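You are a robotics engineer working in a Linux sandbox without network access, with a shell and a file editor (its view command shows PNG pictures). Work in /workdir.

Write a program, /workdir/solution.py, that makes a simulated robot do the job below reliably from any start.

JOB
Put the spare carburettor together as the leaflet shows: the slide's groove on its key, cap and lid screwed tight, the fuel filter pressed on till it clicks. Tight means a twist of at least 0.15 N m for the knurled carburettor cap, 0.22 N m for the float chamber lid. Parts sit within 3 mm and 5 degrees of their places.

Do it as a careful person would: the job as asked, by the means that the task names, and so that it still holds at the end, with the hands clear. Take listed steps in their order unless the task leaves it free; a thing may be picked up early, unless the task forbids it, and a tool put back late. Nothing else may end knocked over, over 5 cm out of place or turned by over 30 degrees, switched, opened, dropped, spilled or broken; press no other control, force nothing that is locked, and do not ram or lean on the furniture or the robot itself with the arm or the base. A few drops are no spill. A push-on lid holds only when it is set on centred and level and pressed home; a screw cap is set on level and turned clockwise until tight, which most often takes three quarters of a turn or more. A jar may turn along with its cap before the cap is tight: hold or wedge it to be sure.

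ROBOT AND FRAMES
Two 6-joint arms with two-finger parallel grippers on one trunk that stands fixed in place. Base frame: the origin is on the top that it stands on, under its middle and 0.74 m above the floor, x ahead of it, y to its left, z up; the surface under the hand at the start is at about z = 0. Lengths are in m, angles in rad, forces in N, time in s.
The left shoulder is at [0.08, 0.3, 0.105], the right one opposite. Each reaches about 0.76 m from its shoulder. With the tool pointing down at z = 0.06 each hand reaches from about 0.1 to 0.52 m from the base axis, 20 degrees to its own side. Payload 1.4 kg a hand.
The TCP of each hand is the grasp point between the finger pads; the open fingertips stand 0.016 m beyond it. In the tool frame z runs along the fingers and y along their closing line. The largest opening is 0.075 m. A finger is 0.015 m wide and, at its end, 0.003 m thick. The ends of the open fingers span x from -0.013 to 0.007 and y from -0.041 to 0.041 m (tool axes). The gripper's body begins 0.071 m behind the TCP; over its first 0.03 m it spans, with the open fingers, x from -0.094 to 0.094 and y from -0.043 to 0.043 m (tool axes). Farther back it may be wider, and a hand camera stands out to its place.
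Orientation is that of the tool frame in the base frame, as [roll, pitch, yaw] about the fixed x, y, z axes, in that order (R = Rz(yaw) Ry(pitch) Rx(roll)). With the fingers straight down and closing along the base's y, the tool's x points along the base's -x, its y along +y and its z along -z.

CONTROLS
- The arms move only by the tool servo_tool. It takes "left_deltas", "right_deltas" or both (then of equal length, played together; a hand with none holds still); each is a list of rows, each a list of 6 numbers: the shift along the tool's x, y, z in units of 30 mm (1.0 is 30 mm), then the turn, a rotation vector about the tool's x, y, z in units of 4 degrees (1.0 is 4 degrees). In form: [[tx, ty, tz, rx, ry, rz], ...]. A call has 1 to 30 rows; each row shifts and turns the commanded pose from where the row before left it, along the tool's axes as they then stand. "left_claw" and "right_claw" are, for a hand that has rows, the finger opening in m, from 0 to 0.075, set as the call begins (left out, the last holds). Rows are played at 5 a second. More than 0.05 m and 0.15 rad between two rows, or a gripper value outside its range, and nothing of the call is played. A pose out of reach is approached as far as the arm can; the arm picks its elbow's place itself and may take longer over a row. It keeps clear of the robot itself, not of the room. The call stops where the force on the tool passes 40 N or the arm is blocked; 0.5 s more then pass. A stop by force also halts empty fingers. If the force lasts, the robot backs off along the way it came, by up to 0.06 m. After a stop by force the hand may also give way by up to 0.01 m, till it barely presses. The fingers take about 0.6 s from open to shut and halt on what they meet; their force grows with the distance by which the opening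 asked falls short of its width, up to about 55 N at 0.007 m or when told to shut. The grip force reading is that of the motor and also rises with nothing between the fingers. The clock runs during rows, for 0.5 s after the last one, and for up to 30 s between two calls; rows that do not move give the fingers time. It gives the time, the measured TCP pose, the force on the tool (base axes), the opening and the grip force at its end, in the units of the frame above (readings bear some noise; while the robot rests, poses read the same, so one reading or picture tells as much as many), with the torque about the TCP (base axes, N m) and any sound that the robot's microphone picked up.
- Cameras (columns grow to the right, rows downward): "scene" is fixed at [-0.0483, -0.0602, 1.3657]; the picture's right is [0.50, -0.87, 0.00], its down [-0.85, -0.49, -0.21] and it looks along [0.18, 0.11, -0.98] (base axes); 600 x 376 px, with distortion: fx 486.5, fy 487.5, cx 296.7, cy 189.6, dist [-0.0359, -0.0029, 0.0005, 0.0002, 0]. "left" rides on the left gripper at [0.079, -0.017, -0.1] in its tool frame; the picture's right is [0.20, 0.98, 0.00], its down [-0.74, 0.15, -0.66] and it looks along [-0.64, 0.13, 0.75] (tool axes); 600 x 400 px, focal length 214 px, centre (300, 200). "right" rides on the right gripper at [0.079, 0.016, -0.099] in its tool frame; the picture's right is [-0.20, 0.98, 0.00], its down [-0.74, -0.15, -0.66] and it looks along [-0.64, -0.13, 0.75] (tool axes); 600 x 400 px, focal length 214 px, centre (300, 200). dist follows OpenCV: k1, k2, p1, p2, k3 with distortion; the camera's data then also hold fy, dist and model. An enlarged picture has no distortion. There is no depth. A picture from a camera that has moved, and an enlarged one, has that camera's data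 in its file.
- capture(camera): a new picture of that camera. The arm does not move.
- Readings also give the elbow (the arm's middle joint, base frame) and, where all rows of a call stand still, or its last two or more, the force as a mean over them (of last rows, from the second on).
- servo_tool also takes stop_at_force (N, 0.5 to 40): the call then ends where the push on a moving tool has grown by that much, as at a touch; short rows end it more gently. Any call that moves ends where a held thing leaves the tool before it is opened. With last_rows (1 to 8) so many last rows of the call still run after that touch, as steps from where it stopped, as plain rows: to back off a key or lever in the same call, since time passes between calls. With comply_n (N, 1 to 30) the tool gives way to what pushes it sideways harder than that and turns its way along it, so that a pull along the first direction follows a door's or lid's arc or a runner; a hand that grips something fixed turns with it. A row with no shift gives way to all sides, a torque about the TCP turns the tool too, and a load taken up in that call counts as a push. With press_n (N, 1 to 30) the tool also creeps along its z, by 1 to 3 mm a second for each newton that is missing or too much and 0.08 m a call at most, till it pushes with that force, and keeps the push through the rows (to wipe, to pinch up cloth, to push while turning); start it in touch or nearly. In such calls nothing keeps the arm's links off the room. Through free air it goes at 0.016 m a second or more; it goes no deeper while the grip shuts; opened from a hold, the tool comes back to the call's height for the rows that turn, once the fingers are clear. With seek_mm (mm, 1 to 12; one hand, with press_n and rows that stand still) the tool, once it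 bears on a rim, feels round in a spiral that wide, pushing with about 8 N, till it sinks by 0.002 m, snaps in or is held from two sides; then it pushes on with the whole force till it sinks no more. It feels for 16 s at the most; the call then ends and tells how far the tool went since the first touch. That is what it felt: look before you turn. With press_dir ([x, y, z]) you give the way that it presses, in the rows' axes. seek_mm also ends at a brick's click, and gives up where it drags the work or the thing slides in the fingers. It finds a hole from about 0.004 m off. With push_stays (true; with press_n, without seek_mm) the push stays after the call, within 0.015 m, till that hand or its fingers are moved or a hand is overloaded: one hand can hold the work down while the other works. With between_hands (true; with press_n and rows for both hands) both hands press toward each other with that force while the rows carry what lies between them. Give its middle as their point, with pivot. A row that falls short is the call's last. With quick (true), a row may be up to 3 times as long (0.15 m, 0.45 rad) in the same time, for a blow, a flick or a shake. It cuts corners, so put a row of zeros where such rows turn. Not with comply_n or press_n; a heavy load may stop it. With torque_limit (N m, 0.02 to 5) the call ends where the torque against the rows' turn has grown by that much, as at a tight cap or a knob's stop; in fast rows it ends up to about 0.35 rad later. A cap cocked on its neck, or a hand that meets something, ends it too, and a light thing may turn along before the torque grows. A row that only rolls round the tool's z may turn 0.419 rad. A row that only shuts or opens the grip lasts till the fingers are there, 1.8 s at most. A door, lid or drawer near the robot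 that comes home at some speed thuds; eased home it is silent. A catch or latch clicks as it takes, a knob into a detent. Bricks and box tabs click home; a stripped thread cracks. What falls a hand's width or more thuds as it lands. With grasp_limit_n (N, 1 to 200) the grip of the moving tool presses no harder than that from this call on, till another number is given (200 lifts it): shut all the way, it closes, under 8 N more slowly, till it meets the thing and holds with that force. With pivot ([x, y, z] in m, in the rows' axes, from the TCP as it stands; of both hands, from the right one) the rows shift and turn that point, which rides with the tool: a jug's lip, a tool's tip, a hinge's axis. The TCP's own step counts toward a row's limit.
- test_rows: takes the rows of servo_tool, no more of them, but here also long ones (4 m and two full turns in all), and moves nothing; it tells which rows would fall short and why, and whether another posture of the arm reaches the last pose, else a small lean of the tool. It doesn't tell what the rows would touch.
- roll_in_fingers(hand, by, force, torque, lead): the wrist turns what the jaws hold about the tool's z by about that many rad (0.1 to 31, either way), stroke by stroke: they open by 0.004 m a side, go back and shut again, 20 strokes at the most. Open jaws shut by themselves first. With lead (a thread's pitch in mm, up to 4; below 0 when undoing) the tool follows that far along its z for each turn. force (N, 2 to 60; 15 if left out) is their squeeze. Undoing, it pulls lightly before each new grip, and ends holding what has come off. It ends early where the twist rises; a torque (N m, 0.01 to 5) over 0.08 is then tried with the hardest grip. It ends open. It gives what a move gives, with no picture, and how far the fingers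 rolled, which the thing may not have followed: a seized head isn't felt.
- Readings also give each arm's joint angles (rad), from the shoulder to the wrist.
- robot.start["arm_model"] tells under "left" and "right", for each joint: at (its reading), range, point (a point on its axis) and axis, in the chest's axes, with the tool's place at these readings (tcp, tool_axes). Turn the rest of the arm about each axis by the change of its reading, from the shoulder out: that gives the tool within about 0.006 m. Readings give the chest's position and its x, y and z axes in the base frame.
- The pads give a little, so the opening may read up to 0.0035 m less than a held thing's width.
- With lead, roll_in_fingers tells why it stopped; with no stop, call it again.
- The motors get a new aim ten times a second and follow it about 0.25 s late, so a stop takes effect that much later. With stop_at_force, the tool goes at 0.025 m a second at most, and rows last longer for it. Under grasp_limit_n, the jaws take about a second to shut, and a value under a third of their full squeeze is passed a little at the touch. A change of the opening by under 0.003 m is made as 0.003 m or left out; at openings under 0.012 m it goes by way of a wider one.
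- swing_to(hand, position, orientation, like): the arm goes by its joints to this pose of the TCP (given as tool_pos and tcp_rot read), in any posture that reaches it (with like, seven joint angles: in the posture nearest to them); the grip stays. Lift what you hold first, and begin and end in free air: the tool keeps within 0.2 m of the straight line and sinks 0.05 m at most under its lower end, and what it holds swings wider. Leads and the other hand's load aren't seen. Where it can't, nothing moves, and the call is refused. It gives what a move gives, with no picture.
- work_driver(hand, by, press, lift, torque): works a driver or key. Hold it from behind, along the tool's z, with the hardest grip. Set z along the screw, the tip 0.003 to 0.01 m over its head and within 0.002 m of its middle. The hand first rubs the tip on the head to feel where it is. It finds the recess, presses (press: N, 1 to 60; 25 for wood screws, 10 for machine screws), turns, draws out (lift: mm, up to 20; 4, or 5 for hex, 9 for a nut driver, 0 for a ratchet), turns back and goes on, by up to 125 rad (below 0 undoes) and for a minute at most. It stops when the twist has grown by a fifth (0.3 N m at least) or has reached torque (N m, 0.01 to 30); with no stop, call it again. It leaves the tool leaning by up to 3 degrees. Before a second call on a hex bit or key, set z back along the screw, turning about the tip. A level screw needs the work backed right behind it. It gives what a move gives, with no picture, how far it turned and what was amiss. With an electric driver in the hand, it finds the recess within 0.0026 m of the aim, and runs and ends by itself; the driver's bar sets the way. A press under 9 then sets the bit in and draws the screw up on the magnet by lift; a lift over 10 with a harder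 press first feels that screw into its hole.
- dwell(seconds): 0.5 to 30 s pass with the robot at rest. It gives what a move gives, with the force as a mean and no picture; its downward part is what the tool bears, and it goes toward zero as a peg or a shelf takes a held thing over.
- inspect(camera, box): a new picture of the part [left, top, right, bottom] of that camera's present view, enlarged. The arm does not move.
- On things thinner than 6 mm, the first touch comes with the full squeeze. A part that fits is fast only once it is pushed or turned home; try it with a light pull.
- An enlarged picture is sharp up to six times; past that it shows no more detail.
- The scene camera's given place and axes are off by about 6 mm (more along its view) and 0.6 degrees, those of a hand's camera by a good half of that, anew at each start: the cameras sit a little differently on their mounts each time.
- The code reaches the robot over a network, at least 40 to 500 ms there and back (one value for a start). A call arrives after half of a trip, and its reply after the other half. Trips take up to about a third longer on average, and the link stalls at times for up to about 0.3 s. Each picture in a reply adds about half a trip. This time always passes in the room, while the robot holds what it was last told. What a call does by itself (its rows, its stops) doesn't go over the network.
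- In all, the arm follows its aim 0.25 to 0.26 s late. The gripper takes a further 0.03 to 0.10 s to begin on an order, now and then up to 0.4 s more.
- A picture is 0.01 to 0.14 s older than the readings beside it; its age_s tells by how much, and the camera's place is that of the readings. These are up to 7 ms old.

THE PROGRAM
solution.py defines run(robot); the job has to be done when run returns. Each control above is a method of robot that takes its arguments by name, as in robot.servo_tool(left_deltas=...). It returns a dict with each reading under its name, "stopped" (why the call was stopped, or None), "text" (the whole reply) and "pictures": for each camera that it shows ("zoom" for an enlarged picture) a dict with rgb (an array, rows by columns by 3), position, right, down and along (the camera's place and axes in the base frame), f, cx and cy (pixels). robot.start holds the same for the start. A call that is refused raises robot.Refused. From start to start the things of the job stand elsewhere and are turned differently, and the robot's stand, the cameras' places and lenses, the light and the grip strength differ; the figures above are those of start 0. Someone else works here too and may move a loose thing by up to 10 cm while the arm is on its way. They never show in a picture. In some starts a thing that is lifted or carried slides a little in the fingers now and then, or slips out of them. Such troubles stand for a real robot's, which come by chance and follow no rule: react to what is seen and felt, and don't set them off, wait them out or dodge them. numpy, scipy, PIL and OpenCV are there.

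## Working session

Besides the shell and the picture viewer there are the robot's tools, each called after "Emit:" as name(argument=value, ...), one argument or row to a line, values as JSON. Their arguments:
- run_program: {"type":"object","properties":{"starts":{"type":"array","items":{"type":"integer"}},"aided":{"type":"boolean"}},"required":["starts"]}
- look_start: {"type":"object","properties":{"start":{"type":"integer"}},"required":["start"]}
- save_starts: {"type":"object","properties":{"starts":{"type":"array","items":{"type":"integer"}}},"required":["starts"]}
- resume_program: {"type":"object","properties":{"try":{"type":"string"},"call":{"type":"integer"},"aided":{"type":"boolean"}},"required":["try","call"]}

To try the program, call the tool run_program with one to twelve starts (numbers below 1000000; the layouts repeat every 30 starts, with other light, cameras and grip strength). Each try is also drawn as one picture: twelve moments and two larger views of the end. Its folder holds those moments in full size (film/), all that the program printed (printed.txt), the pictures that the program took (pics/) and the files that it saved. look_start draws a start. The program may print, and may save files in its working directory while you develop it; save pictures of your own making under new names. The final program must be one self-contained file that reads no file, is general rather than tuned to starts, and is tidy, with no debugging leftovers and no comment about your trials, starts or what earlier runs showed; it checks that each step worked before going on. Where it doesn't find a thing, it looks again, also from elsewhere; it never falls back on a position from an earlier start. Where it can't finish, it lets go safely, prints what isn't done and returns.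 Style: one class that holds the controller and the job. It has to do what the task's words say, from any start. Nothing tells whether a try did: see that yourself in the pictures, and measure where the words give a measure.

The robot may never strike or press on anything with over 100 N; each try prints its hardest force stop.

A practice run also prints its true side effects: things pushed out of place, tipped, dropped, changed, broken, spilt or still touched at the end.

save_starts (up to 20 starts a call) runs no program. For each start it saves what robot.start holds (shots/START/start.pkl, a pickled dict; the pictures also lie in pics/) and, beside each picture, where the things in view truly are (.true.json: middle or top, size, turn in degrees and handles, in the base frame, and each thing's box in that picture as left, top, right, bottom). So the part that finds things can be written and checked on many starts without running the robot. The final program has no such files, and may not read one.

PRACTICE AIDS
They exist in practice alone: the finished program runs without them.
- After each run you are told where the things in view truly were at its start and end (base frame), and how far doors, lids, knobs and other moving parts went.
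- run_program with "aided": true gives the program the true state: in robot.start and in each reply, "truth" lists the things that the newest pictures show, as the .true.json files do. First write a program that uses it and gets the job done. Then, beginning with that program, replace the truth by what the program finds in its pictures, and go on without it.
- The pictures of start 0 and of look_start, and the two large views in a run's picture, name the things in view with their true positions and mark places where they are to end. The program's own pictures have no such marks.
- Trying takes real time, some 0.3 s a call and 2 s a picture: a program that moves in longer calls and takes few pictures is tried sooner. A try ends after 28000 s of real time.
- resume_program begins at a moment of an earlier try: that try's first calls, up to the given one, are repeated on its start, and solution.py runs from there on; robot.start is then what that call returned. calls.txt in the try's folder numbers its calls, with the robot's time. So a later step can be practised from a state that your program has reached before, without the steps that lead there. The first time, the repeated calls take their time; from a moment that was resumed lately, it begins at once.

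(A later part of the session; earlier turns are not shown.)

```bash
cd /workdir && cat src/k_core.py src/l_plan.py
```

```text
class Trouble(Exception):
    """Something that keeps the job from going on."""


class Assembler:
    """The controller of both arms, what they know of the table, and the job."""

    HANDS = {'left': 1, 'right': -1}

    def __init__(self, robot):
        self.robot, self.state = robot, robot.start
        self.arms = {}
        for hand in self.HANDS:
            arm = build_arm(robot.start['arm_model'][hand], robot.start['chest position'])
            picture = robot.start['pictures'][hand]
            camera = pose(1000 * np.array(picture['position']),
                          np.array([picture[k] for k in ('right', 'down', 'along')]).T)
            arm.update(mount=from_six(to_six(inv(self.reading(hand)) @ camera)),
                       aim=self.reading(hand), sightings=[], load=None)
            self.arms[hand] = arm
        self.body, self.fitted, self.active = None, [], None
        self.things = {'leaflet': (shift(385, 40), join((shift(0, -150), LEAFLET), (shift(0, 150), LEAFLET)))}

    # -------------------------------------------------------------- readings

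    def reading(self, hand):
        return pose(1000 * np.array(self.state[hand + '_tool_pos']),
                    Rotation.from_euler('xyz', self.state[hand + '_tcp_rot']).as_matrix())

    def angles(self, hand):
        return angles_of(self.arms[hand], self.reading(hand))

    def tool(self, hand):
        """Where the tool truly is, as far as the arm's errors are known."""
        return tool_at(self.arms[hand], self.angles(hand), self.arms[hand]['errors'])

    def gap(self, hand):
        return 1000 * self.state[hand + '_finger_gap']

    # -------------------------------------------------------------- moving

    def play(self, hand, way, wait=1, gap=None, **options):
        """Sends the tool through the poses, given as read; False if it didn't get through."""
        arm = self.arms[hand]
        way = np.concatenate([[arm['aim']], np.reshape(way, (-1, 4, 4))])
        way = np.concatenate([way] + [way[-1:]] * wait)
        rows = (to_six(inv(way[:-1]) @ way[1:]) / np.repeat([30, 4 * DEG], 3)).round(5).tolist()
        if gap is not None:
            options[hand + '_claw'] = float(np.clip(gap, 0, 75)) / 1000
        for first in range(0, len(rows), 30):
            self.state = self.robot.servo_tool(**{hand + '_deltas': rows[first:first + 30]}, **options)
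            if self.state['stopped'] or 'out of reach' in self.state['text']:
                arm['aim'] = self.reading(hand)
                return False
        arm['aim'] = way[-1]
        return True

    def follow(self, hand, way, **options):
        """Takes the tool through the true poses."""
        arm = self.arms[hand]
        return self.play(hand, tool_at(arm, solve(arm, way)), **options)

    def line(self, hand, goal, step=15.0, **options):
        """Takes the tool straight to the true pose, by that many mm a row."""
        self.arms[hand]['aim'] = self.reading(hand)
        here = self.tool(hand)
        move = to_six(inv(here) @ goal)
        n = int(max(norm(move[:3]), 200 * norm(move[3:])) / step) + 1
        return self.follow(hand, between(here, goal, n), **options)

    def set_gap(self, hand, gap, **options):
        self.play(hand, [], wait=4, gap=gap, **options)

    def obstacles(self, hand, without=()):
        """What this hand has to keep clear of, but the table and its own arm; the other arm is parked."""
        pieces = [item for name, item in self.things.items() if name not in without]
        pieces.append((shift(), shape(tubes=[(0, 45, 0, 1200)])))
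        for other, arm in self.arms.items():
            pieces.append((shift(*arm['links'][0, :2]), shape(tubes=[(0, 55, 0, 140)])))
            if other != hand:
                q = self.parked(other)
                P = np.vstack([place(tool_at(arm, q, arm['errors']), gripper_points(75)), *self.upper_arm(other, q)])
                ways = unit(corners((-1, 0, 1), (-1, 0, 1), (-1, 0, 1)))
                pieces.append((shift(), shape(hulls=[P[(P @ ways.T).argmax(0)] + 25 * ways])))
        return join(*pieces)

    def upper_arm(self, hand, q):
        base, offset, upper = self.arms[hand]['links'][:3]
        shoulder = pose(base) @ turn(Z, q[..., 0]) @ pose(offset)
        return shoulder[..., :3, 3], (shoulder @ turn(Y, q[..., 1]) @ pose(upper))[..., :3, 3]

    def room(self, hand, q, points, solid, floor=0.0):
        """Clearance of these points of the tool at each set of joint angles."""
        arm = self.arms[hand]
        P = place(tool_at(arm, q, arm['errors']), points)
        shoulder, elbow = (joint[..., None, :] for joint in self.upper_arm(hand, q))
        along = np.clip(((P - shoulder) * (elbow - shoulder)).sum(-1) / arm['links'][2, 0] ** 2, 0, 1)
        own = norm(P - shoulder - along[..., None] * (elbow - shoulder), axis=-1).min(-1) - 38
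        return np.minimum(np.minimum(own, P[..., 2].min(-1) - floor), clearance(solid, P))

    def carried_points(self, hand):
        points, load = gripper_points(self.gap(hand)), self.arms[hand]['load']
        return points if load is None else np.vstack([points, place(load['grip'], load['points'])])

    def travel(self, hand, goal):
        """Goes to the joint angles through free air, high over whatever may stand on the table."""
        arm, start = self.arms[hand], self.angles(hand)
        points, solid = self.carried_points(hand), self.obstacles(hand)
        lifts = np.zeros((5, 6))
        lifts[:, 1:4] = (0, 0, 0), (-.15, 0, 0), (-.3, 0, 0), (-.5, .3, .1), (-.7, .3, .2)
        low, high = arm['limits'][:, 0] + 0.03, arm['limits'][:, 1] - 0.03
        ways = []
        for i, j in zip(*grid(range(5), range(5))):
            stops = [start] + [np.clip(q + lifts[k], low, high) for q, k in ((start, i), (goal, j)) if k]
            ways.append(np.vstack([np.linspace(a, b, int(norm((b - a) / (.05, .05, .06, .1, .1, .13))) + 2)[1:]
                                   for a, b in chain(stops + [goal])]))
        best, best_cost = None, np.inf
        for way in sorted(ways, key=len):
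            if len(way) >= best_cost:
                break
            room = self.room(hand, way, points, solid)
            height = place(tool_at(arm, way, arm['errors']), points)[..., 2].min(-1)
            cost = len(way) + (np.maximum(25 - room, 0) ** 2).sum() / 20 + np.maximum(65 - height, 0).sum() / 4
            if room.min() > min(3, room[0] - 0.5, room[-1] - 0.5) and cost < best_cost:
                best, best_cost = way, cost
        arm['aim'] = self.reading(hand)
        return best is not None and self.play(hand, tool_at(arm, best), wait=2)

    def parked(self, hand):
        arm = self.arms[hand]
        return solve(arm, shift(*arm['links'][0, :2]) @ turn(Z, 0.3 * self.HANDS[hand])
                     @ shift(250, 0, 200) @ turn(Y, -0.3) @ DOWN)

    def park(self, hand):
        for _ in range(3):
            if np.abs(self.angles(hand) - self.parked(hand)).max() < 0.1 or self.travel(hand, self.parked(hand)):
                return
            self.line(hand, shift(z=20) @ self.tool(hand), 5)
        raise Trouble(f'the {hand} arm finds no way back')

    def make_way(self, hand):
        """Parks the other arm."""
        self.active = hand
        self.park('right' if hand == 'left' else 'left')

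    def feasible(self, hand, goals, gap, least, floor=0.0, without=(), slack=0.04):
        """Joint angles for the tool poses, and which of them can be taken with that clearance."""
        q = solve(self.arms[hand], goals)
        good = joint_room(self.arms[hand], q) > slack
        good[good] = self.room(hand, q[good], gripper_points(gap), self.obstacles(hand, without), floor) > least
        return q, good

    # -------------------------------------------------------------- seeing

    def view(self, hand, points=None, margin=0.0, box=None):
        """A picture of the hand's camera, enlarged to the points if any are given."""
        arm = self.arms[hand]
        camera = self.tool(hand) @ arm['mount']
        if points is not None:
            whole = self.robot.start['pictures'][hand]
            uv = project(dict(camera=camera, f=whole['f'], centre=np.array([300, 200])), points)
            margin *= whole['f'] / norm(points.mean(0) - camera[:3, 3])
            half = np.clip(((np.ptp(uv, axis=0) / 2 + margin) / (3, 2)).max(), 17, 100)
            half = round(half) * np.array([3, 2])
            middle = np.clip(((uv.min(0) + uv.max(0)) / 2).round(), half, (600, 400) - half)
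            box = np.r_[middle - half, middle + half]
        if box is None:
            picture = self.robot.capture(camera=hand)['pictures'][hand]
        else:
            picture = self.robot.inspect(camera=hand, box=[int(b) for b in box])['pictures']['zoom']
        return make_view(picture, camera, join((self.tool(hand), gripper_cover(self.gap(hand)))))

    def find_mount(self, hand):
        """Corrects the camera's place on the hand by the fingers' outlines at three openings."""
        arm = self.arms[hand]
        views, edges = [], []
        for gap, box in ((74, (195, 135, 405, 275)), (35, (237, 140, 363, 224)), (6, (246, 140, 354, 212))):
            self.set_gap(hand, gap)
            views.append(dict(self.view(hand, box=box), camera=arm['mount'], cover=shape()))
            edges.append(finger_edges(self.gap(hand)))
        guesses = [shift(x * 0.75, y, x * 0.65) for x, y in zip(*grid((-5, 0, 5), (-4, 0, 4)))]
        fits = [fit_edges(views, edges, T, (2, 1.5, 1, .6, .4, .3), (4, 4, 4, .004, .004, .004)) for T in guesses]
        T, score = max(fits, key=lambda fit: fit[1])
        arm['mount'] = inv(T) @ arm['mount']
        return score

    def note_sighting(self, hand, seen, known):
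        """Adds a sighting of a thing whose pose is known, and fits the arm's errors anew."""
        arm = self.arms[hand]
        seen = inv(self.tool(hand)) @ seen
        spread = np.repeat([0.3, 0.0014], 3) * max(1, norm(seen[:3, 3] - arm['mount'][:3, 3]) / 180) ** 2
        arm['sightings'].append((self.angles(hand), seen, known, spread))
        arm['errors'] = fit_errors(arm, arm['sightings'])

    def framed(self, hand, tools, points, border):
        """From which of the tool poses the camera has all the points in its picture."""
        Q = place(inv(tools @ self.arms[hand]['mount']), points)
        uv = Q[..., :2] / np.maximum(Q[..., 2:], 1) * self.robot.start['pictures'][hand]['f']
        behind_fingers = uv[..., 1] > np.abs(uv[..., 0]) - 20 - border
        return ((np.abs(uv) < np.array([300, 200]) - border).all(-1) & ~behind_fingers).all(-1)

    def set_body(self, T):
        """Takes note of where the body stands, with the parts that are in it so far."""
        self.body = shift(*T[:2, 3]) @ turn(Z, np.arctan2(T[1, 0], T[0, 0]))
        self.things['body'] = (self.body, join((shift(), BODY), *((seat_of(n), PARTS[n]['shape']) for n in self.fitted)))

    def sight_body(self, hand, guess):
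        """Finds the body by its colours, then by its edges; gives the best guess of its pose."""
        sightings = len(self.arms[hand]['sightings'])
        view = self.view(hand, place(guess, np.vstack([PLATE, (0, 30, 94)])), 10 if sightings > 2 else 40)
        starts, pixels = [guess] if sightings else [], plate_pixels(view, guess[:3, 3])
        if pixels is not None:
            rough = [guess]
            if self.body is None:
                middle, size, angle = cv2.minAreaRect(np.float32(ground(view, pixels, 9)[:, :2]))
                yaw = angle * DEG + PI / 2 * (size[0] > size[1])
                rough = [shift(*middle) @ turn(Z, yaw + half) for half in (0, PI)]
                guess = shift(*middle)
            starts += [fit_edges([mask_view(view, pixels)], PLATE_RIM, T, (30, 20, 12, 8, 5, 3, 2),
                                 (10, 10, 10, .02, .02, .1), 4)[0] for T in rough]
        fits = [fit_edges([view], BODY, start, (3, 2.5, 2, 1.5, 1, 1, .6, .5, .4)) for start in starts]
        T, score = max(fits, key=lambda fit: fit[1], default=(guess, 0.0))
        self.debug('body', view, BODY, T, score, to_six(inv(guess) @ T) * [1, 1, 1, 57, 57, 57], np.array([f[1] for f in fits]))
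        if score < 0.48:
            return guess
        if self.body is None:
            self.set_body(T)
            self.things['walls'] = (self.body, WALLS)
        self.note_sighting(hand, T @ shift(z=60), self.body @ shift(z=60))
        return self.body

    def calibrate(self, hand):
        """Learns the arm's errors by looking at the carburettor body from many postures."""
        arm = self.arms[hand]
        guess = shift(215, 25) if self.body is None else self.body
        yaw, lean, side, back, height = grid(np.arange(-180, 180, 15) * DEG, np.arange(-20, 31, 10) * DEG,
                                             np.array([-20, 0, 20]) * DEG, (0, 30, 60), (90, 130, 170))
        tried = np.zeros((0, 6))
        while len(arm['sightings']) < 9 and len(tried) < 18:
            bearing = np.arctan2(*(guess[:3, 3] - arm['links'][0])[1::-1])
            goals = (shift(*guess[:2, 3], 40) @ turn(Z, bearing + yaw) @ turn(Y, -lean) @ turn(X, side)
                     @ shift(-back, 0, height) @ DOWN)
            fresh = len(arm['sightings']) < 3
            keep = self.framed(hand, goals, place(guess, np.vstack([PLATE, (0, 30, 75)])), 18 if fresh else 4)
            q, good = self.feasible(hand, goals[keep], 0, 25, 90 if self.body is not None else 125, slack=0.06)
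            novelty = norm((q[:, None] - tried) * (1, 2, 2, 2, 1.5, 0.7), axis=2).min(1, initial=9)
            if not arm['sightings']:
                novelty = np.minimum(novelty, 0.5) + (height / 300 - np.abs(side) - 0.3 * np.abs(yaw))[keep]
            if not good.any():
                break
            tried = np.vstack([tried, q[np.where(good, novelty, -np.inf).argmax()]])
            if self.travel(hand, tried[-1]):
                guess = self.sight_body(hand, guess)
        if len(arm['sightings']) < 4:
            raise Trouble(f'the {hand} camera does not find the carburettor body')

    def look_at(self, hand, point, reach, floor, way=0.0):
        """Takes the camera to where it has the point before the fingers, about reach mm off.

        way: how far the view should come from the side rather than from the arm's base.
        """
        yaw, lean, far = grid(np.arange(-180, 180, 15) * DEG, np.arange(-10, 46, 5) * DEG, (0.8, 1, 1.2))
        bearing = np.arctan2(*(point - self.arms[hand]['links'][0])[1::-1])
        goals = pose(point) @ turn(Z, bearing + yaw) @ turn(Y, -lean) @ shift(-5, 0, reach * far) @ DOWN
        q, good = self.feasible(hand, goals, self.gap(hand), 15, floor)
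        cost = 0.3 * np.abs(wrap(yaw - way)) + np.abs(lean) + np.abs(far - 1)
        return any(self.travel(hand, q[k]) for k in np.flatnonzero(good)[np.argsort(cost[good])][:3])

    def look_down(self, hand, point):
        """Takes the camera as nearly straight over the point as it can."""
        yaw, lean, back, height = grid(YAWS[::2], np.arange(-20, 21, 10) * DEG, (0, 20, 40, 60), (30, 50))
        goals = pose(point) @ turn(Z, yaw) @ turn(Y, lean) @ shift(back, 0, height) @ DOWN
        q, good = self.feasible(hand, goals, self.gap(hand), 8)
        good &= self.framed(hand, goals, point + corners((-20, 20), (-20, 20), (0,)), 5)
        eye = unit((goals @ self.arms[hand]['mount'])[:, :3, 3] - point)
        cost = np.maximum(np.arccos(eye[:, 2]), 17 * DEG) + norm(q - self.angles(hand), axis=1) / 20
        return any(self.travel(hand, q[k]) for k in np.flatnonzero(good)[np.argsort(cost[good])][:3])

    # -------------------------------------------------------------- planning

    def ease(self, hand, name, tools, stages):
        """How easily the tool takes each pose, from 0 to 1; minus infinity where it cannot.

        A stage is a rise, a way back along the fingers, the openings and the clearance needed there.
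        """
        arm, solid = self.arms[hand], self.obstacles(hand, (name,))
        merit = np.full(len(tools), 1.0)
        for rise, back, gaps, least in stages:
            some = np.flatnonzero(merit > 0)
            q = solve(arm, shift(z=rise) @ tools[some] @ shift(z=-back))
            merit[some] = np.minimum(merit[some], (joint_room(arm, q) - 0.05) / 0.3)
            q, some = q[merit[some] > 0], some[merit[some] > 0]
            room = self.room(hand, q, np.vstack([gripper_points(gap) for gap in gaps]), solid) - least
            merit[some] = np.minimum(merit[some], np.minimum(room, 0.5 + room / 8))
        return np.where(merit > 0, merit, -np.inf)

    def pick_ease(self, hand, name, tools, margin=8, least=1.2):
        """How easily the part is taken or laid down with these tool poses; an upright tool is best."""
        width = PARTS[name]['width']
        gap = min(75, width + margin)
        stages = (0, 0, (gap, width), least), (0, BACK, (gap,), 3), (LIFT, 0, (gap,), 3)
        return self.ease(hand, name, tools, stages) - tilt_of(tools @ DOWN)

    def seat_ease(self, hand, name, grasps, least=1.0):
        """How easily the part is put in with these grasps, and the height for letting it go."""
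        part = PARTS[name]
        merits = []
        for drop in part['drops']:
            tools = self.body @ seat_of(name, drop) @ grasps
            gaps = (part['width'], part['width'] + 8)
            stages = (0, 0, gaps, least), (max(part['mouth'] + 10 - drop, 22), 0, gaps, 3)
            merits.append(self.ease(hand, name, tools, stages) - tilt_of(tools @ DOWN) - (drop - part['drops'][0]) / 8)
        return np.max(merits, 0), np.array(part['drops'])[np.argmax(merits, 0)]

    def grasp_table(self, name, T=None):
        """The merit of each hand and grasp for the part resting at T, or else for putting it in."""
        grasps = grasps_of(name)
        tools = (self.body if T is None else T) @ grasps
        askew = 0.05 if T is None or tilt_of(T) > 0.7 else np.sin(tilt_of(T)) + 0.05
        some = (-tools[..., 2, 2] > np.cos(66 * DEG)) & (np.abs(tools[..., 2, 1]) < askew)
        table = np.full((2, *some.shape), -np.inf)
        for k, hand in enumerate(self.HANDS):
            table[k, some] = (self.seat_ease(hand, name, grasps[some])[0] if T is None
                              else self.pick_ease(hand, name, tools[some]))
        return table - DEPTHS / 20

    def free_spots(self, name):
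        """A few places on the table or on a board, with room about them and within easy reach."""
        P = corners(np.arange(160, 461, 20), np.arange(-480, 481, 20), (0,))
        boards = [hand + ' board' for hand in self.HANDS if hand + ' board' in self.things]
        room = clearance(self.obstacles(None, (name, *boards)), P[:, None] + 12 * Z)
        for board in boards:
            inside = ((95, 100) - np.abs(place(inv(self.things[board][0]), P)[:, :2])).min(1)
            room = np.minimum(room, np.abs(inside) + 15 * (inside > 0))
            P[inside > 0, 2] = 9
        spots = []
        for arm in self.arms.values():
            merit = np.minimum(room, 70) - np.abs(norm((P - arm['links'][0])[:, :2], axis=1) - 290) / 5 - np.abs(P[:, 1]) / 20
            merit[room < PARTS[name]['radius'] + 25] = -np.inf
            for _ in range(3):
                if merit.max() > -np.inf:
                    spots.append(P[merit.argmax()])
                    merit[norm(P - spots[-1], axis=1) < 90] = -np.inf
        return spots

    def plan(self, name):
        """The hand and grasp for the part, and where to lay it down if it can't go in from where it is."""
        T, thing = self.things[name]
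        upright = tilt_of(T) < 0.7
        keyed = name == 'slide' and upright
        poses = [T if upright else levelled(T)]
        if name == 'spring' and not upright:
            poses.append(levelled(T @ shift(z=PARTS[name]['length']) @ DOWN))
        starts = np.array([self.grasp_table(name, T) for T in poses])

        def spun(table):
            return table if keyed else table.max(-3, keepdims=True)

        final = spun(self.grasp_table(name))
        merit, rest = starts + final, None
        if merit.max() == -np.inf or name == 'slide' and not upright:
            ways = [resting(name, 0, yaw) for yaw in YAWS[::9 if keyed else 36] if name not in ('needle', 'filter')]
            ways += [resting(name, PI / 2, yaw) for yaw in YAWS[::2] if name != 'washer' and not keyed]
            rests = [pose(spot) @ way for spot in self.free_spots(name) for way in ways]
            if not rests:
                raise Trouble(f'there is no room to lay the {name} down')
            tables = np.array([spun(self.grasp_table(name, T)) for T in rests])
            worth = np.array([(table + final).max() if name != 'slide' or tilt_of(T) < 0.7 else -np.inf
                              for T, table in zip(rests, tables)])
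            onward = np.array([((table + tables).reshape(len(rests), -1).max(1) + worth).max() for table in tables])
            worth = np.maximum(worth, onward - 3)
            k = np.argmax([(starts + table).max() for table in tables] + worth)
            merit, rest = starts + tables[k] + worth[k], rests[k]
        if merit.max() == -np.inf:
            raise Trouble(f'no hand can bring the {name} from where it lies')
        start, hand, *grasp = np.unravel_index(merit.argmax(), merit.shape)
        self.debug('plan', None, None, None, name, list(self.HANDS)[hand], np.degrees([YAWS[grasp[0]], LEANS[grasp[1]]]), DEPTHS[grasp[2]], merit.max(), starts[(start, hand, *grasp)], None if rest is None else (rest[:3, 3], rest[:3, 2]))
        self.things[name] = (poses[start], thing)
        return list(self.HANDS)[hand], grasps_of(name)[tuple(grasp)], rest
```

```bash
cd /workdir && cat src/m_handle.py src/n_job.py devtail.py x6.py
```

```text
    # -------------------------------------------------------------- measuring

    def part_view(self, hand, name, T, margin):
        """An enlarged picture of the part, made ready for fitting its edges."""
        points = place(T, hull_points(PARTS[name]['shape']))
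        view = self.view(hand, points, margin)
        return spring_view(view, points.mean(0)) if name == 'spring' else view

    def measure_lying(self, hand, name):
        """Measures from close by where the part rests; if it isn't there, it is forgotten."""
        T, thing = self.things.pop(name)
        view = self.part_view(hand, name, T, 14)
        view = behind(view, *(item for key, item in self.things.items() if key == 'body' or 'stands' in key))
        loose = 0.02 if tilt_of(T) < 0.05 else 0.08
        leeway = (4, 4, 1, loose, loose, .3)
        fits = [fit_edges([view], thing, start, (1.2, 1, .7, .5, .4, .3), leeway, 0.6)
                for start in [T] + slide_about(view, thing, T[None], 10)]
        T0 = T
        T, score = max(fits, key=lambda fit: fit[1])
        if name == 'slide' and tilt_of(T) < 0.7 and score > 0.4:
            T = slide_about(view, GROOVE, T @ turn(Z, np.arange(0, 360, 3) * DEG), 0.25, 0.2)[0]
            T, score = fit_edges([view], KEYED_SLIDE, T, (.4, .3, .25), leeway, 0.6)
        self.debug('lying ' + name, view, thing, T, score, to_six(inv(T0) @ T) * [1, 1, 1, 57, 57, 57])
        if score > 0.4:
            self.things[name] = (T, thing)
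        return name in self.things

    def holding(self, hand):
        """Whether the fingers still have their load; if not, it is forgotten."""
        load = self.arms[hand]['load']
        if load is not None and self.gap(hand) < PARTS[load['name']]['width'] - 4.5:
            self.debug('LOST', None, None, None, load['name'], self.gap(hand))
            self.arms[hand]['load'] = None
        return self.arms[hand]['load'] is not None

    def measure_held(self, hand):
        """Measures how the part sits in the fingers; False if it is no longer there."""
        if not self.holding(hand):
            return False
        load, tool = self.arms[hand]['load'], self.tool(hand)
        name, grip = load['name'], load['grip']
        view = seen_from(tool, behind(self.part_view(hand, name, tool @ grip, 9), self.things['body']))
        thing = KEYED_SLIDE if name == 'slide' and load['keyed'] else PARTS[name]['shape']
        T, score = fit_held(view, thing, grip, PARTS[name]['hold'], -tool[2, :3])
        self.debug('held ' + name, seen_from(inv(tool), view), thing, tool @ T, score, to_six(T @ inv(grip))[3:] * 57, (T - grip)[:3, 3], self.gap(hand), self.state[hand + '_finger_force'])
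        if score > 0.35:
            load['grip'] = T
        return True

    def measure_body(self, hand):
        """The body's pose as this hand sees it from where it is."""
        load, thing = self.arms[hand]['load'], self.things['body'][1]
        view = self.view(hand, place(self.body, LANDMARKS), 5)
        if load is not None:
            view = behind(view, (self.tool(hand) @ load['grip'], PARTS[load['name']]['shape']))
        middle = shift(z=75)
        thing = join((inv(middle), thing))
        T, score = fit_edges([view], thing, self.body @ middle, (2, 1.5, 1, 1, .6, .5, .4), (2, 2, 1, .001, .001, .01))
        self.debug('body', view, thing, T, score, to_six(inv(self.body @ middle) @ T) * [1, 1, 1, 57, 57, 57])
        T = T @ inv(middle)
        if score < 0.42:
            return self.body
        moved = to_six(inv(self.body) @ T)
        if norm(moved[:2]) > 2.5 or abs(moved[5]) > 2 * DEG:
            self.set_body(T)
        return T

    def height_on_site(self, hand, name):
        """Looks at the part's place on the body; gives the height at which it sits there, or None."""
        part = PARTS[name]
        if not self.look_down(hand, place(self.body, [seat_of(name, part['seat'] + part['length'])[:3, 3]])[0]):
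            return None
        body = self.measure_body(hand)
        view = behind(self.part_view(hand, name, body @ seat_of(name, part['seat'] + 5), 8), (body, self.things['body'][1]))
        found = []
        for z in np.arange(part['seat'] - 2, part['mouth'] + 1):
            T, score = fit_edges([view], part['shape'], body @ seat_of(name, z), (.7, .5, .4, .3), (.25, .25, .5, .02, .02, .01), 0.6)
            found.append((score, T))
        self.debug('scores', None, None, None, np.array([f[0] for f in found]))
        score, T = max(found, key=lambda item: item[0])
        self.debug('site ' + name, view, part['shape'], T, score, to_six(inv(body @ seat_of(name)) @ T) * [1, 1, 1, 57, 57, 57])
        return (inv(body) @ T)[2, 3] if score > 0.4 else None

    # -------------------------------------------------------------- handling

    def settle(self, hand, goal, **options):
        """Goes straight to the true pose and makes up for what the soft joints leave over."""
        arm = self.arms[hand]
        if not self.line(hand, goal, wait=2, **options):
            return False
        want = arm['aim']
        for _ in range(2):
            miss = to_six(inv(self.reading(hand)) @ want)
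            if not 0.4 < norm(miss[:3]) < 4:
                break
            self.play(hand, arm['aim'] @ from_six(miss), wait=2)
        self.debug('settle', None, None, None, to_six(inv(self.reading(hand)) @ want) * [1, 1, 1, 57, 57, 57])
        return norm((self.reading(hand) - want)[:3, 3]) < 4

    def rise(self, hand, by):
        return self.line(hand, shift(z=by) @ self.tool(hand), 6, wait=2)

    def let_go(self, hand):
        name = self.arms[hand]['load']['name']
        self.arms[hand]['load'] = None
        self.set_gap(hand, PARTS[name]['width'] + 8)

    def pick(self, hand, name, grasp):
        """Takes the part with that grasp and lifts it; False if it has to be found or planned anew."""
        arm, part, planned = self.arms[hand], PARTS[name], self.things[name][0]
        roomy = self.pick_ease(hand, name, (planned @ grasp)[None], 16, 2)[0] > -np.inf
        gap = part['width'] + (16 if roomy else 8)
        self.make_way(hand)
        self.set_gap(hand, gap, grasp_limit_n=200)
        if not self.travel(hand, solve(arm, planned @ grasp @ shift(z=-BACK))):
            return False
        for back in (14, 0):
            ready = self.measure_lying(hand, name)
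            if ready:
                T = self.things[name][0]
                moved = to_six(inv(planned) @ T)
                ready = (norm(moved[:3]) < 12 and norm(moved[3:]) < 12 * DEG
                         and self.pick_ease(hand, name, (T @ grasp)[None], least=0)[0] > -np.inf
                         and self.settle(hand, T @ grasp @ shift(z=-back), step=8))
            if not ready:
                self.line(hand, planned @ grasp @ shift(z=-BACK))
                return False
        taken = self.tool(hand)
        self.play(hand, [], wait=8, gap=0, grasp_limit_n=part['squeeze'])
        self.debug('grip', None, None, None, self.gap(hand), self.state[hand + '_finger_force'])
        if abs(self.gap(hand) - part['width'] + 1) > 3:
            self.set_gap(hand, gap)
            self.line(hand, taken @ shift(z=-BACK))
            return False
        grip = inv(taken) @ self.things.pop(name)[0]
        grip[1, 3] -= place(grip, [part['hold'] * Z])[0, 1]
        arm['load'] = dict(name=name, grip=grip, points=hull_points(part['shape']), taken=taken, keyed=tilt_of(T) < 0.7)
        self.rise(hand, LIFT)
        return self.measure_held(hand)

    def lay_down(self, hand, rest=None):
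        """Lays the held part down at that pose, or else where it was taken."""
        arm = self.arms[hand]
        load = arm['load']
        name, tool = load['name'], shift(z=1) @ load['taken']
        if rest is not None:
            goals = rest @ turn(Z, YAWS[:1 if name == 'slide' and load['keyed'] else None])
            merit = self.pick_ease(hand, name, goals @ inv(load['grip']), least=0)
            rest = goals[merit.argmax()] if merit.max() > -np.inf else None
            tool = tool if rest is None else rest @ inv(load['grip'])
        self.travel(hand, solve(arm, shift(z=LIFT) @ tool))
        if not self.measure_held(hand):
            return
        tool = tool if rest is None else rest @ inv(load['grip'])
        self.settle(hand, shift(z=6) @ tool, step=8)
        self.line(hand, shift(z=-0.7) @ tool, 2, wait=2)
        self.things[name] = (self.tool(hand) @ load['grip'], PARTS[name]['shape'])
        self.let_go(hand)
        self.line(hand, tool @ shift(z=-BACK), 8, wait=2)
        self.measure_lying(hand, name)

    def insert(self, hand):
        """Sets the held part into or onto its place; False if it is still held or lost."""
        arm = self.arms[hand]
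        load = arm['load']
        name, part = load['name'], PARTS[load['name']]
        for _ in range(3):
            spins = turn(Z, YAWS[:1 if name == 'slide' else None])
            merit, drops = self.seat_ease(hand, name, spins @ inv(load['grip']), least=0)
            if merit.max() == -np.inf:
                return False
            spin, drop = spins[merit.argmax()], drops[merit.argmax()]

            def tool_at_height(body, z):
                return body @ seat_of(name, z) @ spin @ inv(load['grip'])

            if not self.travel(hand, solve(arm, tool_at_height(self.body, part['mouth'] + 10))):
                return False
            for over in (4, 2.5):
                body = self.measure_body(hand)
                if not self.measure_held(hand):
                    return False
                self.settle(hand, tool_at_height(body, part['mouth'] + over), step=5)
            if name == 'filter':
                self.press_test(hand, lambda z: tool_at_height(body, z))
            self.follow(hand, between(tool_at_height(body, part['mouth'] + over), tool_at_height(body, drop), 10), wait=2)
            if not self.measure_held(hand):
                return False
            miss = (inv(body @ seat_of(name, drop)) @ self.tool(hand) @ load['grip'])[:3, 3]
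            self.debug('inserted', None, None, None, miss, drop)
            if miss[2] < 2.5:
                self.let_go(hand)
                self.rise(hand, 22)
                return True
            self.rise(hand, part['mouth'] + 10 - drop)
        return False

    # -------------------------------------------------------------- screwing

    def screw_tool(self, axis, z, yaw):
        """The tool's pose about a cap whose lower end is at the height z."""
        return axis @ shift(z=z + 7.5) @ turn(Z, yaw) @ DOWN @ shift(0, 0, -12.5)

    def stroke_range(self, hand, name):
        """The longest run of yaws through which the open hand turns freely about the part, clockwise."""
        part, yaws = PARTS[name], np.arange(360, -360, -5) * DEG
        free = np.ones(len(yaws), bool)
        for z, margin, least in ((part['seat'], 0, 1.5), (part['seat'], 15, 2.5), (part['seat'] + 22, 8, 3)):
            tools = self.screw_tool(self.body @ part['site'], z, yaws)
            free &= self.feasible(hand, tools, part['width'] + margin, least, without=(name,), slack=0.08)[1]
        runs = np.split(np.arange(len(yaws)), np.flatnonzero(np.diff(free)) + 1)
        return max((yaws[run] for run in runs if free[run[0]]), key=len, default=yaws[:0])[:45]

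    def twist(self, hand):
        return self.state[hand + '_wrist_torque'][2]

    def screw(self, name):
        """Turns the part that rests on its neck down, stroke by stroke, until it is tight."""
        part = PARTS[name]
        hand, yaws = max(((hand, self.stroke_range(hand, name)) for hand in self.HANDS), key=lambda item: len(item[1]))
        self.debug('strokes', None, None, None, hand, np.degrees(yaws[[0, -1]]))
        if len(yaws) < 8:
            raise Trouble(f'no hand can turn the {name}')
        arm, z, turned = self.arms[hand], part['drops'][0], 0.0
        self.things[name] = (self.body @ seat_of(name, z), part['shape'])
        self.make_way(hand)
        self.set_gap(hand, part['width'] + 9, grasp_limit_n=200)
        self.travel(hand, solve(arm, self.screw_tool(self.body @ part['site'], z + 22, yaws[0])))
        way = np.linspace(yaws[0], yaws[-1], int((yaws[0] - yaws[-1]) / 0.135) + 2)
        while turned < 5 * 2 * PI:
            if not self.measure_lying(hand, name):
                return False
            axis = shift(*self.things[name][0][:2, 3]) @ pose(R=self.body[:3, :3])
            self.settle(hand, self.screw_tool(axis, z, way[0]), step=6)
            self.play(hand, [], wait=5, gap=0)
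            sunk = np.maximum(z - (way[0] - way) / (2 * PI), part['seat'])
            self.follow(hand, self.screw_tool(axis, sunk - 0.4, way)[1:], torque_limit=part['twist'] + 0.1)
            self.state_line(hand, 'stroke')
            reached = way[0] - (way[0] - np.arctan2(*(inv(axis) @ self.tool(hand) @ DOWN)[1::-1, 0]) + 0.3) % (2 * PI) + 0.3
            turned += way[0] - reached
            z = max(z - (way[0] - reached) / (2 * PI), part['seat'])
            tight = False
            while self.state['stopped'] or self.twist(hand) > part['twist'] + 0.05:
                tight = self.twist(hand) > 1.7 * part['twist'] + 0.12
                if tight or reached < way[-1] + 3 * DEG:
                    break
                reached -= 3 * DEG
                self.follow(hand, self.screw_tool(axis, z - 0.4, reached), wait=2)
                self.state_line(hand, 'tighten')
            self.set_gap(hand, part['width'] + 9)
            self.debug('turned', None, None, None, turned / DEG, z, tight)
            if tight:
                self.rise(hand, 22)
                return True
            self.things[name] = (axis @ shift(z=z), part['shape'])
            self.follow(hand, self.screw_tool(axis, z, way[way > reached][::-1]), wait=2)
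        self.rise(hand, 22)
        return False

    # -------------------------------------------------------------- the job

    def fit(self, name):
        """Brings one part to its place and checks that it is home."""
        part = PARTS[name]
        for _ in range(12):
            if name not in self.things:
                self.search(name)
            hand, grasp, rest = self.plan(name)
            if not self.pick(hand, name, grasp):
                continue
            if rest is not None or not self.insert(hand):
                if self.holding(hand):
                    self.lay_down(hand, rest)
                continue
            if 'twist' in part and not self.screw(name):
                continue
            self.things.pop(name, None)
            height = self.height_on_site(self.active, name)
            if height is not None and abs(height - part['seat']) < 2.5:
                self.fitted.append(name)
                self.set_body(self.body)
                return
            if self.soft_check(name, height):
                return
            if height is not None:
                self.things[name] = (self.body @ seat_of(name, height), part['shape'])
        raise Trouble(f'the {name} does not go in')


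# ---- development only
import pickle, time as _time
np.set_printoptions(precision=2, suppress=True, linewidth=200)
LOG=[]; CALLS=[0]
def pack(view):
    return dict(jpg=cv2.imencode('.png',(view['rgb']*255+.5).astype(np.uint8))[1],**{k:v for k,v in view.items() if k not in('rgb','soft')})
def _debug(self,tag,view=None,thing=None,T=None,*rest):
    print('%5.0f #%d'%(self.state['time_s'],CALLS[0]),tag,*['%.2f'%r if isinstance(r,float) else r for r in rest])
    if view is not None:
        LOG.append(dict(tag=tag,view=pack(view),thing=thing,T=T,rest=rest,t=self.state['time_s'],truth=dict(TRUTH),body=self.body,tools={h:self.tool(h) for h in self.arms},gaps={h:self.gap(h) for h in self.arms}))
Assembler.debug=_debug
TRUTH={}
def watch(robot):
    def wrapped(f,name):
        def g(**kw):
            r=f(**kw); CALLS[0]+=1
            for t in r.get('truth') or []: TRUTH[t['name']]=t
            if r.get('stopped') or 'out of reach' in r['text']: print('   !',name,r.get('stopped'),[l for l in r['text'].split('\n') if 'reach' in l])
            return r
        return g
    class R: pass
    w=R(); w.start=robot.start; w.Refused=robot.Refused
    for t in robot.start.get('truth') or []: TRUTH[t['name']]=t
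    for n in('servo_tool','capture','inspect','dwell','roll_in_fingers','test_rows','swing_to'): setattr(w,n,wrapped(getattr(robot,n),n))
    return w
def dump(a):
    pickle.dump(dict(log=LOG,arms=a.arms,body=a.body,truth=TRUTH,things=a.things,extra={k:v for k,v in a.__dict__.items() if k not in('robot','state','arms','body','things')}),open('log.pkl','wb'))
SHORT=dict(slide='throttle slide',needle='jet needle',spring='slide spring',cap='knurled carburettor cap',float='brass float',washer='red fibre washer',lid='float chamber lid',filter='fuel filter')
def restore(a,path):
    D=pickle.load(open(path,'rb')); a.body=D['body']; a.things=D['things']; a.__dict__.update(D['extra'])
    a.arms=D['arms']
    for h in a.arms: a.arms[h]['aim']=a.reading(h)
def true_pose(a,n):
    t=TRUTH[n]; c=np.array(TRUTH['spare carburettor']['centre'])*[1000,1000,0]
    return a.body@pose(np.array(t['centre'])*1000-c)@turn(Z,(t['yaw']+90)*DEG),t
def from_truth(a,only=None):
    flat=lambda T:shift(z=-T[2,3])@T
    a.things['leaflet']=(flat(true_pose(a,'carburettor leaflet')[0])@shift(-100),LEAFLET)
    for h,n in(('left','slide parts board'),('right','float parts board')): a.things[h+' board']=(flat(true_pose(a,n)[0]),BOARD); a.things[h+' stands']=(flat(true_pose(a,n)[0]),STANDS[h])
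    for k,n in SHORT.items():
        if n in TRUTH and k not in a.fitted and only in(None,k):
            T,t=true_pose(a,n)
            if t['tilt']>80: T=T@turn(Z,-PI/2)@turn(Y,PI/2)
            a.things[k]=(T@shift(z=-PARTS[k]['length']/2),PARTS[k]['shape'])
    if 'needle' not in a.things and 'needle' not in a.fitted and only is None: a.things['needle']=(a.things['left board'][0]@NEEDLE_STAND,PARTS['needle']['shape'])
def tell(a,k):
    t=TRUTH.get(SHORT[k]); c=np.array(TRUTH['spare carburettor']['centre'])*[1000,1000,0]
    if t: print('   TRUE',k,np.array(t['centre'])*1000-c,'yaw',t['yaw'],'tilt',t['tilt'],t['foot_top_z'],{x:t[x] for x in t if x not in('name','centre','size','yaw','tilt','foot_top_z','box')})
def state(a,h,tag=''):
    s=a.state; print('   %s %.0f'%(tag,s['time_s']),h,'tool',place(inv(a.body),[a.tool(h)[:3,3]])[0],'lag',(a.arms[h]['aim']-a.reading(h))[:3,3],'F',s[h+'_force'],s.get(h+'_mean force'),'T',s[h+'_wrist_torque'],'gap %.1f'%a.gap(h),s[h+'_finger_force'],[l for l in s['text'].split('\n') if 'sound' in l or 'heard' in l])
def resumed(robot,run,s):
    st=pickle.load(open(f'/workdir/shots/{s}/start.pkl','rb')); w=watch(robot); now=w.start; w.start=st
    a=Assembler(w); a.state=now; p=f'/workdir/runs/{run:03d}_start{s}/log.pkl'; restore(a,p)
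    for k,v in pickle.load(open(p,'rb'))['truth'].items(): TRUTH.setdefault(k,v)
    return a

Assembler.state_line=lambda a,h,tag:state(a,h,tag)
def _soft(a,name,height):
    print('CHECK FAILED',name,height); tell(a,name); a.fitted.append(name); a.set_body(a.body); return True
Assembler.soft_check=_soft
def truth_search(a,name):
    h=a.active or 'left'; a.set_gap(h,0); a.park(h)
    TRUTH.pop(SHORT[name],None)
    a.robot.capture(camera='scene')
    for h in a.HANDS:
        if SHORT[name] not in TRUTH: a.view(h)
    if SHORT[name] not in TRUTH: raise Trouble('no truth for '+name)
    from_truth(a,name); print('FROM TRUTH',name); tell(a,name)
if not hasattr(Assembler,'search'): Assembler.search=truth_search
def press_test(a,h,at):
    for z in np.arange(91,70,-1.5):
        a.follow(h,at(z),wait=2); state(a,h,'z%.1f'%z); print([l for l in a.state['text'].split('\n') if not l.startswith(('left','right','time','chest','stopped'))])
        if z%3==1: a.measure_held.__func__; a.debug('press',a.view(h,place(a.body@CHAMBER,[(0,0,75),(0,0,125)]),10)); tell(a,'filter')
Assembler.press_test=press_test

import sys,traceback,contextlib
def guarded(a,f,tail=6):
    with open('out.txt','w') as o, contextlib.redirect_stdout(o):
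        try: f()
        except Exception: print(traceback.format_exc()[-700:])
    dump(a); L=open('out.txt').read().strip().split('\n')
    print(a.fitted,*[l[:150] for l in L[-tail:] if tail],sep='\n')
def resumed2(robot,run,s,after,call=0):
    st=pickle.load(open(f'/workdir/shots/{s}/start.pkl','rb')); w=watch(robot); now=w.start; w.start=st; CALLS[0]=call
    a=Assembler(w); a.state=now; p=f'/workdir/runs/{run:03d}_start{s}/after_{after}.pkl'; restore(a,p)
    for k,v in pickle.load(open(p,'rb'))['truth'].items(): TRUTH.setdefault(k,v)
    return a
def checkpoint(a,n):
    print('CHECKPOINT',n,CALLS[0])
    pickle.dump(dict(log=[],arms=a.arms,body=a.body,truth=TRUTH,things=a.things,extra={k:v for k,v in a.__dict__.items() if k not in('robot','state','arms','body','things')}),open(f'after_{n}.pkl','wb'))
def run(robot):
    a=Assembler(watch(robot))
    try:
        for h in a.HANDS: a.park(h)
        for h in a.HANDS:
            a.make_way(h); a.find_mount(h); a.calibrate(h)
        a.park(h); robot.capture(camera='scene'); from_truth(a); del LOG[:]
        for n in PARTS:
            print('=======',n); a.fit(n); tell(a,n)
            pickle.dump(dict(log=[],arms=a.arms,body=a.body,truth=TRUTH,things=a.things,extra=dict(fitted=a.fitted,active=a.active)),open(f'after_{n}.pkl','wb'))
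        for h in a.HANDS: a.park(h)
    finally: dump(a)
```

```bash
cd /workdir; cat dv.py off.py sh.py t26.py; ls runs
```

```text
# offline helpers
import pickle,glob,os,sys,json,time
for f in sorted(glob.glob('/workdir/src/[a-h]_*.py')): exec(compile(open(f).read(),f,'exec'))
np.set_printoptions(precision=2,suppress=True,linewidth=200)
def load(n,s=None,name='log.pkl'):
    f=glob.glob(f'/workdir/runs/{n:03d}_start{"*" if s is None else s}/{name}')[0]; return pickle.load(open(f,'rb'))
def cam_of(p): return from_six(to_six(pose(1000*np.array(p['position']),np.array([p['right'],p['down'],p['along']]).T)))
def read_of(r,h): return pose(1000*np.array(r[h+'_tool_pos']),Rotation.from_euler('xyz',r[h+'_tcp_rot']).as_matrix())
def tile(ims,out='/workdir/v/a.png',cols=3,scale=1):
    ims=[(np.clip(i,0,1)*255).astype(np.uint8) if i.dtype!=np.uint8 else i for i in ims]
    ims=[np.dstack([i]*3) if i.ndim==2 else i for i in ims]
    if scale!=1: ims=[cv2.resize(i,None,fx=scale,fy=scale,interpolation=cv2.INTER_AREA if scale<1 else cv2.INTER_CUBIC) for i in ims]
    h=max(i.shape[0] for i in ims);w=max(i.shape[1] for i in ims);rows=-(-len(ims)//cols)
    M=np.zeros((h*rows,w*cols,3),np.uint8)
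    for k,i in enumerate(ims): M[k//cols*h:k//cols*h+i.shape[0],k%cols*w:k%cols*w+i.shape[1]]=i
    cv2.imwrite(out,M[:,:,::-1])
def im8(view,gain=1): return (np.clip(view['rgb']*gain,0,1)*255).astype(np.uint8)
def dots(im,uv,col=(0,255,0),r=0):
    for u,v in uv:
        if abs(u)<1e4 and abs(v)<1e4:
            if r==0:
                if 0<=round(v)<im.shape[0] and 0<=round(u)<im.shape[1]: im[round(v),round(u)]=col
            else: cv2.circle(im,(int(round(u*8)),int(round(v*8))),int(r*8),col,-1,cv2.LINE_AA,3)
    return im
def draw(view,thing,T,im=None,col=(0,255,0),sp=1.0,r=0,gain=1):
    return dots(im8(view,gain) if im is None else im,edges_in(view,thing,T,sp)[1],col,r)
def text(im,s,y=14): cv2.putText(im,s,(3,y),0,0.5,(255,255,0),1,cv2.LINE_AA); return im
def bundle(g,free,obs,poses,sigmas,leeway=(20,20,20,.3,.3,.3),sp=1.0,gl=3.0,verbose=True):
    """obs: (fn(g)->shape, view, pose index)"""
    g=dict(g); nf=len(free); n=nf+6*len(poses); start=[T.copy() for T in poses]; g0=np.array([g[f] for f in free])
    stiff=np.r_[np.full(nf,1/gl**2),np.tile(1/np.array(leeway,float)**2,len(poses))]
    from scipy.spatial import cKDTree
    for sg in sigmas:
        A=[];r=[];W=[]
        for fn,view,k in obs:
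            T=poses[k]; m=fn(g); P,miss,ch,w=edge_terms(view,m,T,sg,sp)
            if len(P)==0: continue
            a=np.zeros((len(P),n)); eye=place(inv(T),[view['camera'][:3,3]])[0]
            for i,f in enumerate(free):
                m2=dict(fn({**g,f:g[f]+.02}),tubes=[],hulls=[]); Q,D=outline(m2,eye,sp); Q=place(T,Q); D=D@T[:3,:3].T
                j=cKDTree(Q).query(P)[1]; d=Q[j]-P; d-=D[j]*(d*D[j]).sum(1)[:,None]; d[norm(d,axis=1)>0.1]=0
                a[:,i]=(d*ch).sum(1)/.02
            a[:,nf+6*k:nf+6*k+6]=np.c_[ch,np.cross(P-T[:3,3],ch)]
            from scipy import sparse
            A.append(sparse.csr_matrix(a));r.append(miss);W.append(w)
        A=sparse.vstack(A).tocsr();r=np.concatenate(r);W=np.concatenate(W);d=np.zeros(n)
        gone=np.r_[np.array([g[f] for f in free])-g0,np.concatenate([np.r_[T[:3,3]-S[:3,3],to_six(T@inv(S))[3:]] for T,S in zip(poses,start)])]
        for _ in range(6):
            w=W/(1+4*(r-A@d)**2); H=(A.T@A.multiply(w[:,None])).toarray()+np.diag(stiff); d=np.linalg.solve(H,A.T@(w*r)-stiff*gone)
        for i,f in enumerate(free): g[f]+=d[i]
        for k,T in enumerate(poses):
            e=d[nf+6*k:nf+6*k+6]; poses[k]=pose(T[:3,3]+e[:3],from_six(e)[:3,:3]@T[:3,:3])
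    if verbose:
        sd=np.sqrt(np.diag(inv(H)))[:nf]; print('score %.2f'%w.mean(),' '.join('%s=%.2f(%.2f)'%(f,g[f],s) for f,s in zip(free,sd)))
    return g
def unpack(v):
    return make_view(dict(rgb=cv2.imdecode(v['jpg'],1),f=v['f'],cx=v['centre'][0]+.5,cy=v['centre'][1]+.5),v['camera'],v['cover'])
def show(L,cols=4,scale=.6,gain=1.2,out='/workdir/v/a.png',r=1):
    ims=[]
    for e in L:
        v=unpack(e['view']); im=draw(v,e['thing'],e['T'],gain=gain,r=r,sp=1.5) if e['thing'] is not None else im8(v,gain)
        im=cv2.resize(im,None,fx=scale,fy=scale,interpolation=cv2.INTER_AREA)
        ims.append(text(im,'%d %s %s'%(e['t'],e['tag'],' '.join('%.2f'%x for x in e['rest'] if isinstance(x,float)))))
    tile(ims,out,cols)
SHORT=dict(slide='throttle slide',needle='jet needle',spring='slide spring',cap='knurled carburettor cap',float='brass float',washer='red fibre washer',lid='float chamber lid',filter='fuel filter')
def true_at(e,name):
    t=e['truth'][name]; c=np.array(e['truth']['spare carburettor']['centre'])*[1000,1000,0]
    return place(e['body'],[np.array(t['centre'])*1000-c])[0],t
def closeups(name,run=12):
    out=[]
    for f in sorted(glob.glob(f'/workdir/runs/{run:03d}_start*/log.pkl')):
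        s=int(f.split('start')[1].split('/')[0])
        out+=[dict(e,s=s) for e in pickle.load(open(f,'rb'))['log'] if e['tag']==SHORT.get(name,name)]
    return out
# offline Assembler from a saved log
from dv import *
exec(compile(''.join(open(f).read() for f in sorted(glob.glob('/workdir/src/[i-z]_*.py'))),'k','exec'))
exec(open('/workdir/devtail.py').read())
class Fake:
    def __init__(s,n): s.start=pickle.load(open(f'/workdir/shots/{n}/start.pkl','rb'))
def offline(run,s):
    a=Assembler(Fake(s)); p=f'/workdir/runs/{run:03d}_start{s}/log.pkl'; restore(a,p); TRUTH.clear(); TRUTH.update(pickle.load(open(p,'rb'))['truth'])
    a.state=dict(a.state)
    for h,sg in a.HANDS.items():
        arm=a.arms[h]; T=tool_at(arm,solve(arm,shift(*arm['links'][0,:2])@turn(Z,0.3*sg)@shift(250,0,200)@turn(Y,-0.3)@DOWN))
        a.state[h+'_tool_pos']=T[:3,3]/1000; a.state[h+'_tcp_rot']=Rotation.from_matrix(T[:3,:3]).as_euler('xyz')
    return a
from dv import *
n=int(sys.argv[1]); s=None if len(sys.argv)<3 or sys.argv[2]=='-' else int(sys.argv[2]); L=load(n,s)['log']
sel=sys.argv[3] if len(sys.argv)>3 else ':'
if sel[0] in '-:0123456789[': L=eval('L[%s]'%sel) if ':' in sel else [L[i] for i in eval(sel+',')]
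else: L=[e for e in L if any(k in e['tag'] for k in sel.split(','))]
if len(sys.argv)>4: L=eval('L[%s]'%sys.argv[4])
cols=min(len(L),4 if len(L)>6 else 3); show(L,cols=cols,scale=.62 if cols==4 else .8,r=.8); print(len(L))
from off import *
for s in (0,1,2,3,9,13,14,19):
    D=load(12,s); L=D['log']; body=D['body']
    solid=join((body,BODY),(body,WALLS),(shift(),shape(tubes=[(0,60,0,1200)])),*[(shift(60,y),shape(tubes=[(0,60,0,140)])) for y in(300,-300)])
    W=[unpack(e['view']) for e in L if e['tag'].startswith('wide')]; e=L[-1]
    t=time.time(); B=find_boards(W,solid); t1=time.time(); F=find_leaflet(W,solid,body[0,3]+140); o=''
    for T,n,dx in zip(B+[F],('slide parts board','float parts board','carburettor leaflet'),(0,0,92)):
        p,tr=true_at(e,n); o+=' %s %.1f |'%(((T@shift(dx))[:2,3]-p[:2]).round(),wrap(np.arctan2(T[1,0],T[0,0])-np.arctan2(body[1,0],body[0,0])-(tr['yaw']+90)*DEG)/DEG) if T is not None else 'None'
    print(s,len(B),o,'%.1f %.1f'%(t1-t,time.time()-t1))
    solid=join((shift(),solid),(F,LEAFLET)); res={n:[0,0,0] for n in PARTS}
    for e in L:
        if e['tag'].startswith('survey'):
            v=unpack(e['view']); shown=open_table(v,solid)
            for n in PARTS:
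                if n=='needle' or SHORT[n] not in e['truth']: continue
                p=true_at(e,SHORT[n])[0]; sp=spots_of(v,shown,n); u=project(v,p).astype(int)
                vis=0<u[0]<600 and 0<u[1]<400 and shown[u[1],u[0]]; hit=[x for x in sp if norm((x-p)[:2])<20]
                others=[true_at(e,SHORT[k])[0] for k in PARTS if SHORT[k] in e['truth']]
                res[n][0]+=int(vis); res[n][1]+=len(hit)>0; res[n][2]+=sum(min(norm((x-p)[:2]) for p in others)>30 for x in sp)
    print('   ',' '.join('%s %d/%d+%d'%(n,r[1],r[0],r[2]) for n,r in res.items() if n!='needle'))
002_start0
003_start0
004_start0
005_start0
005_start1
005_start5
006_start0
006_start1
006_start3
007_start1
008_start10
009_start10
010_start0
010_start12
011_start12
012_start0
012_start1
012_start13
012_start14
012_start19
012_start2
012_start3
012_start9
013_start0
013_start1
013_start2
013_start3
013_start4
013_start5
014_start4
014_start5
015_start4
016_start4
017_start4
018_start4
019_start4
020_start4
021_start4
022_start4
023_start0
023_start3
023_start5
024_start5
```

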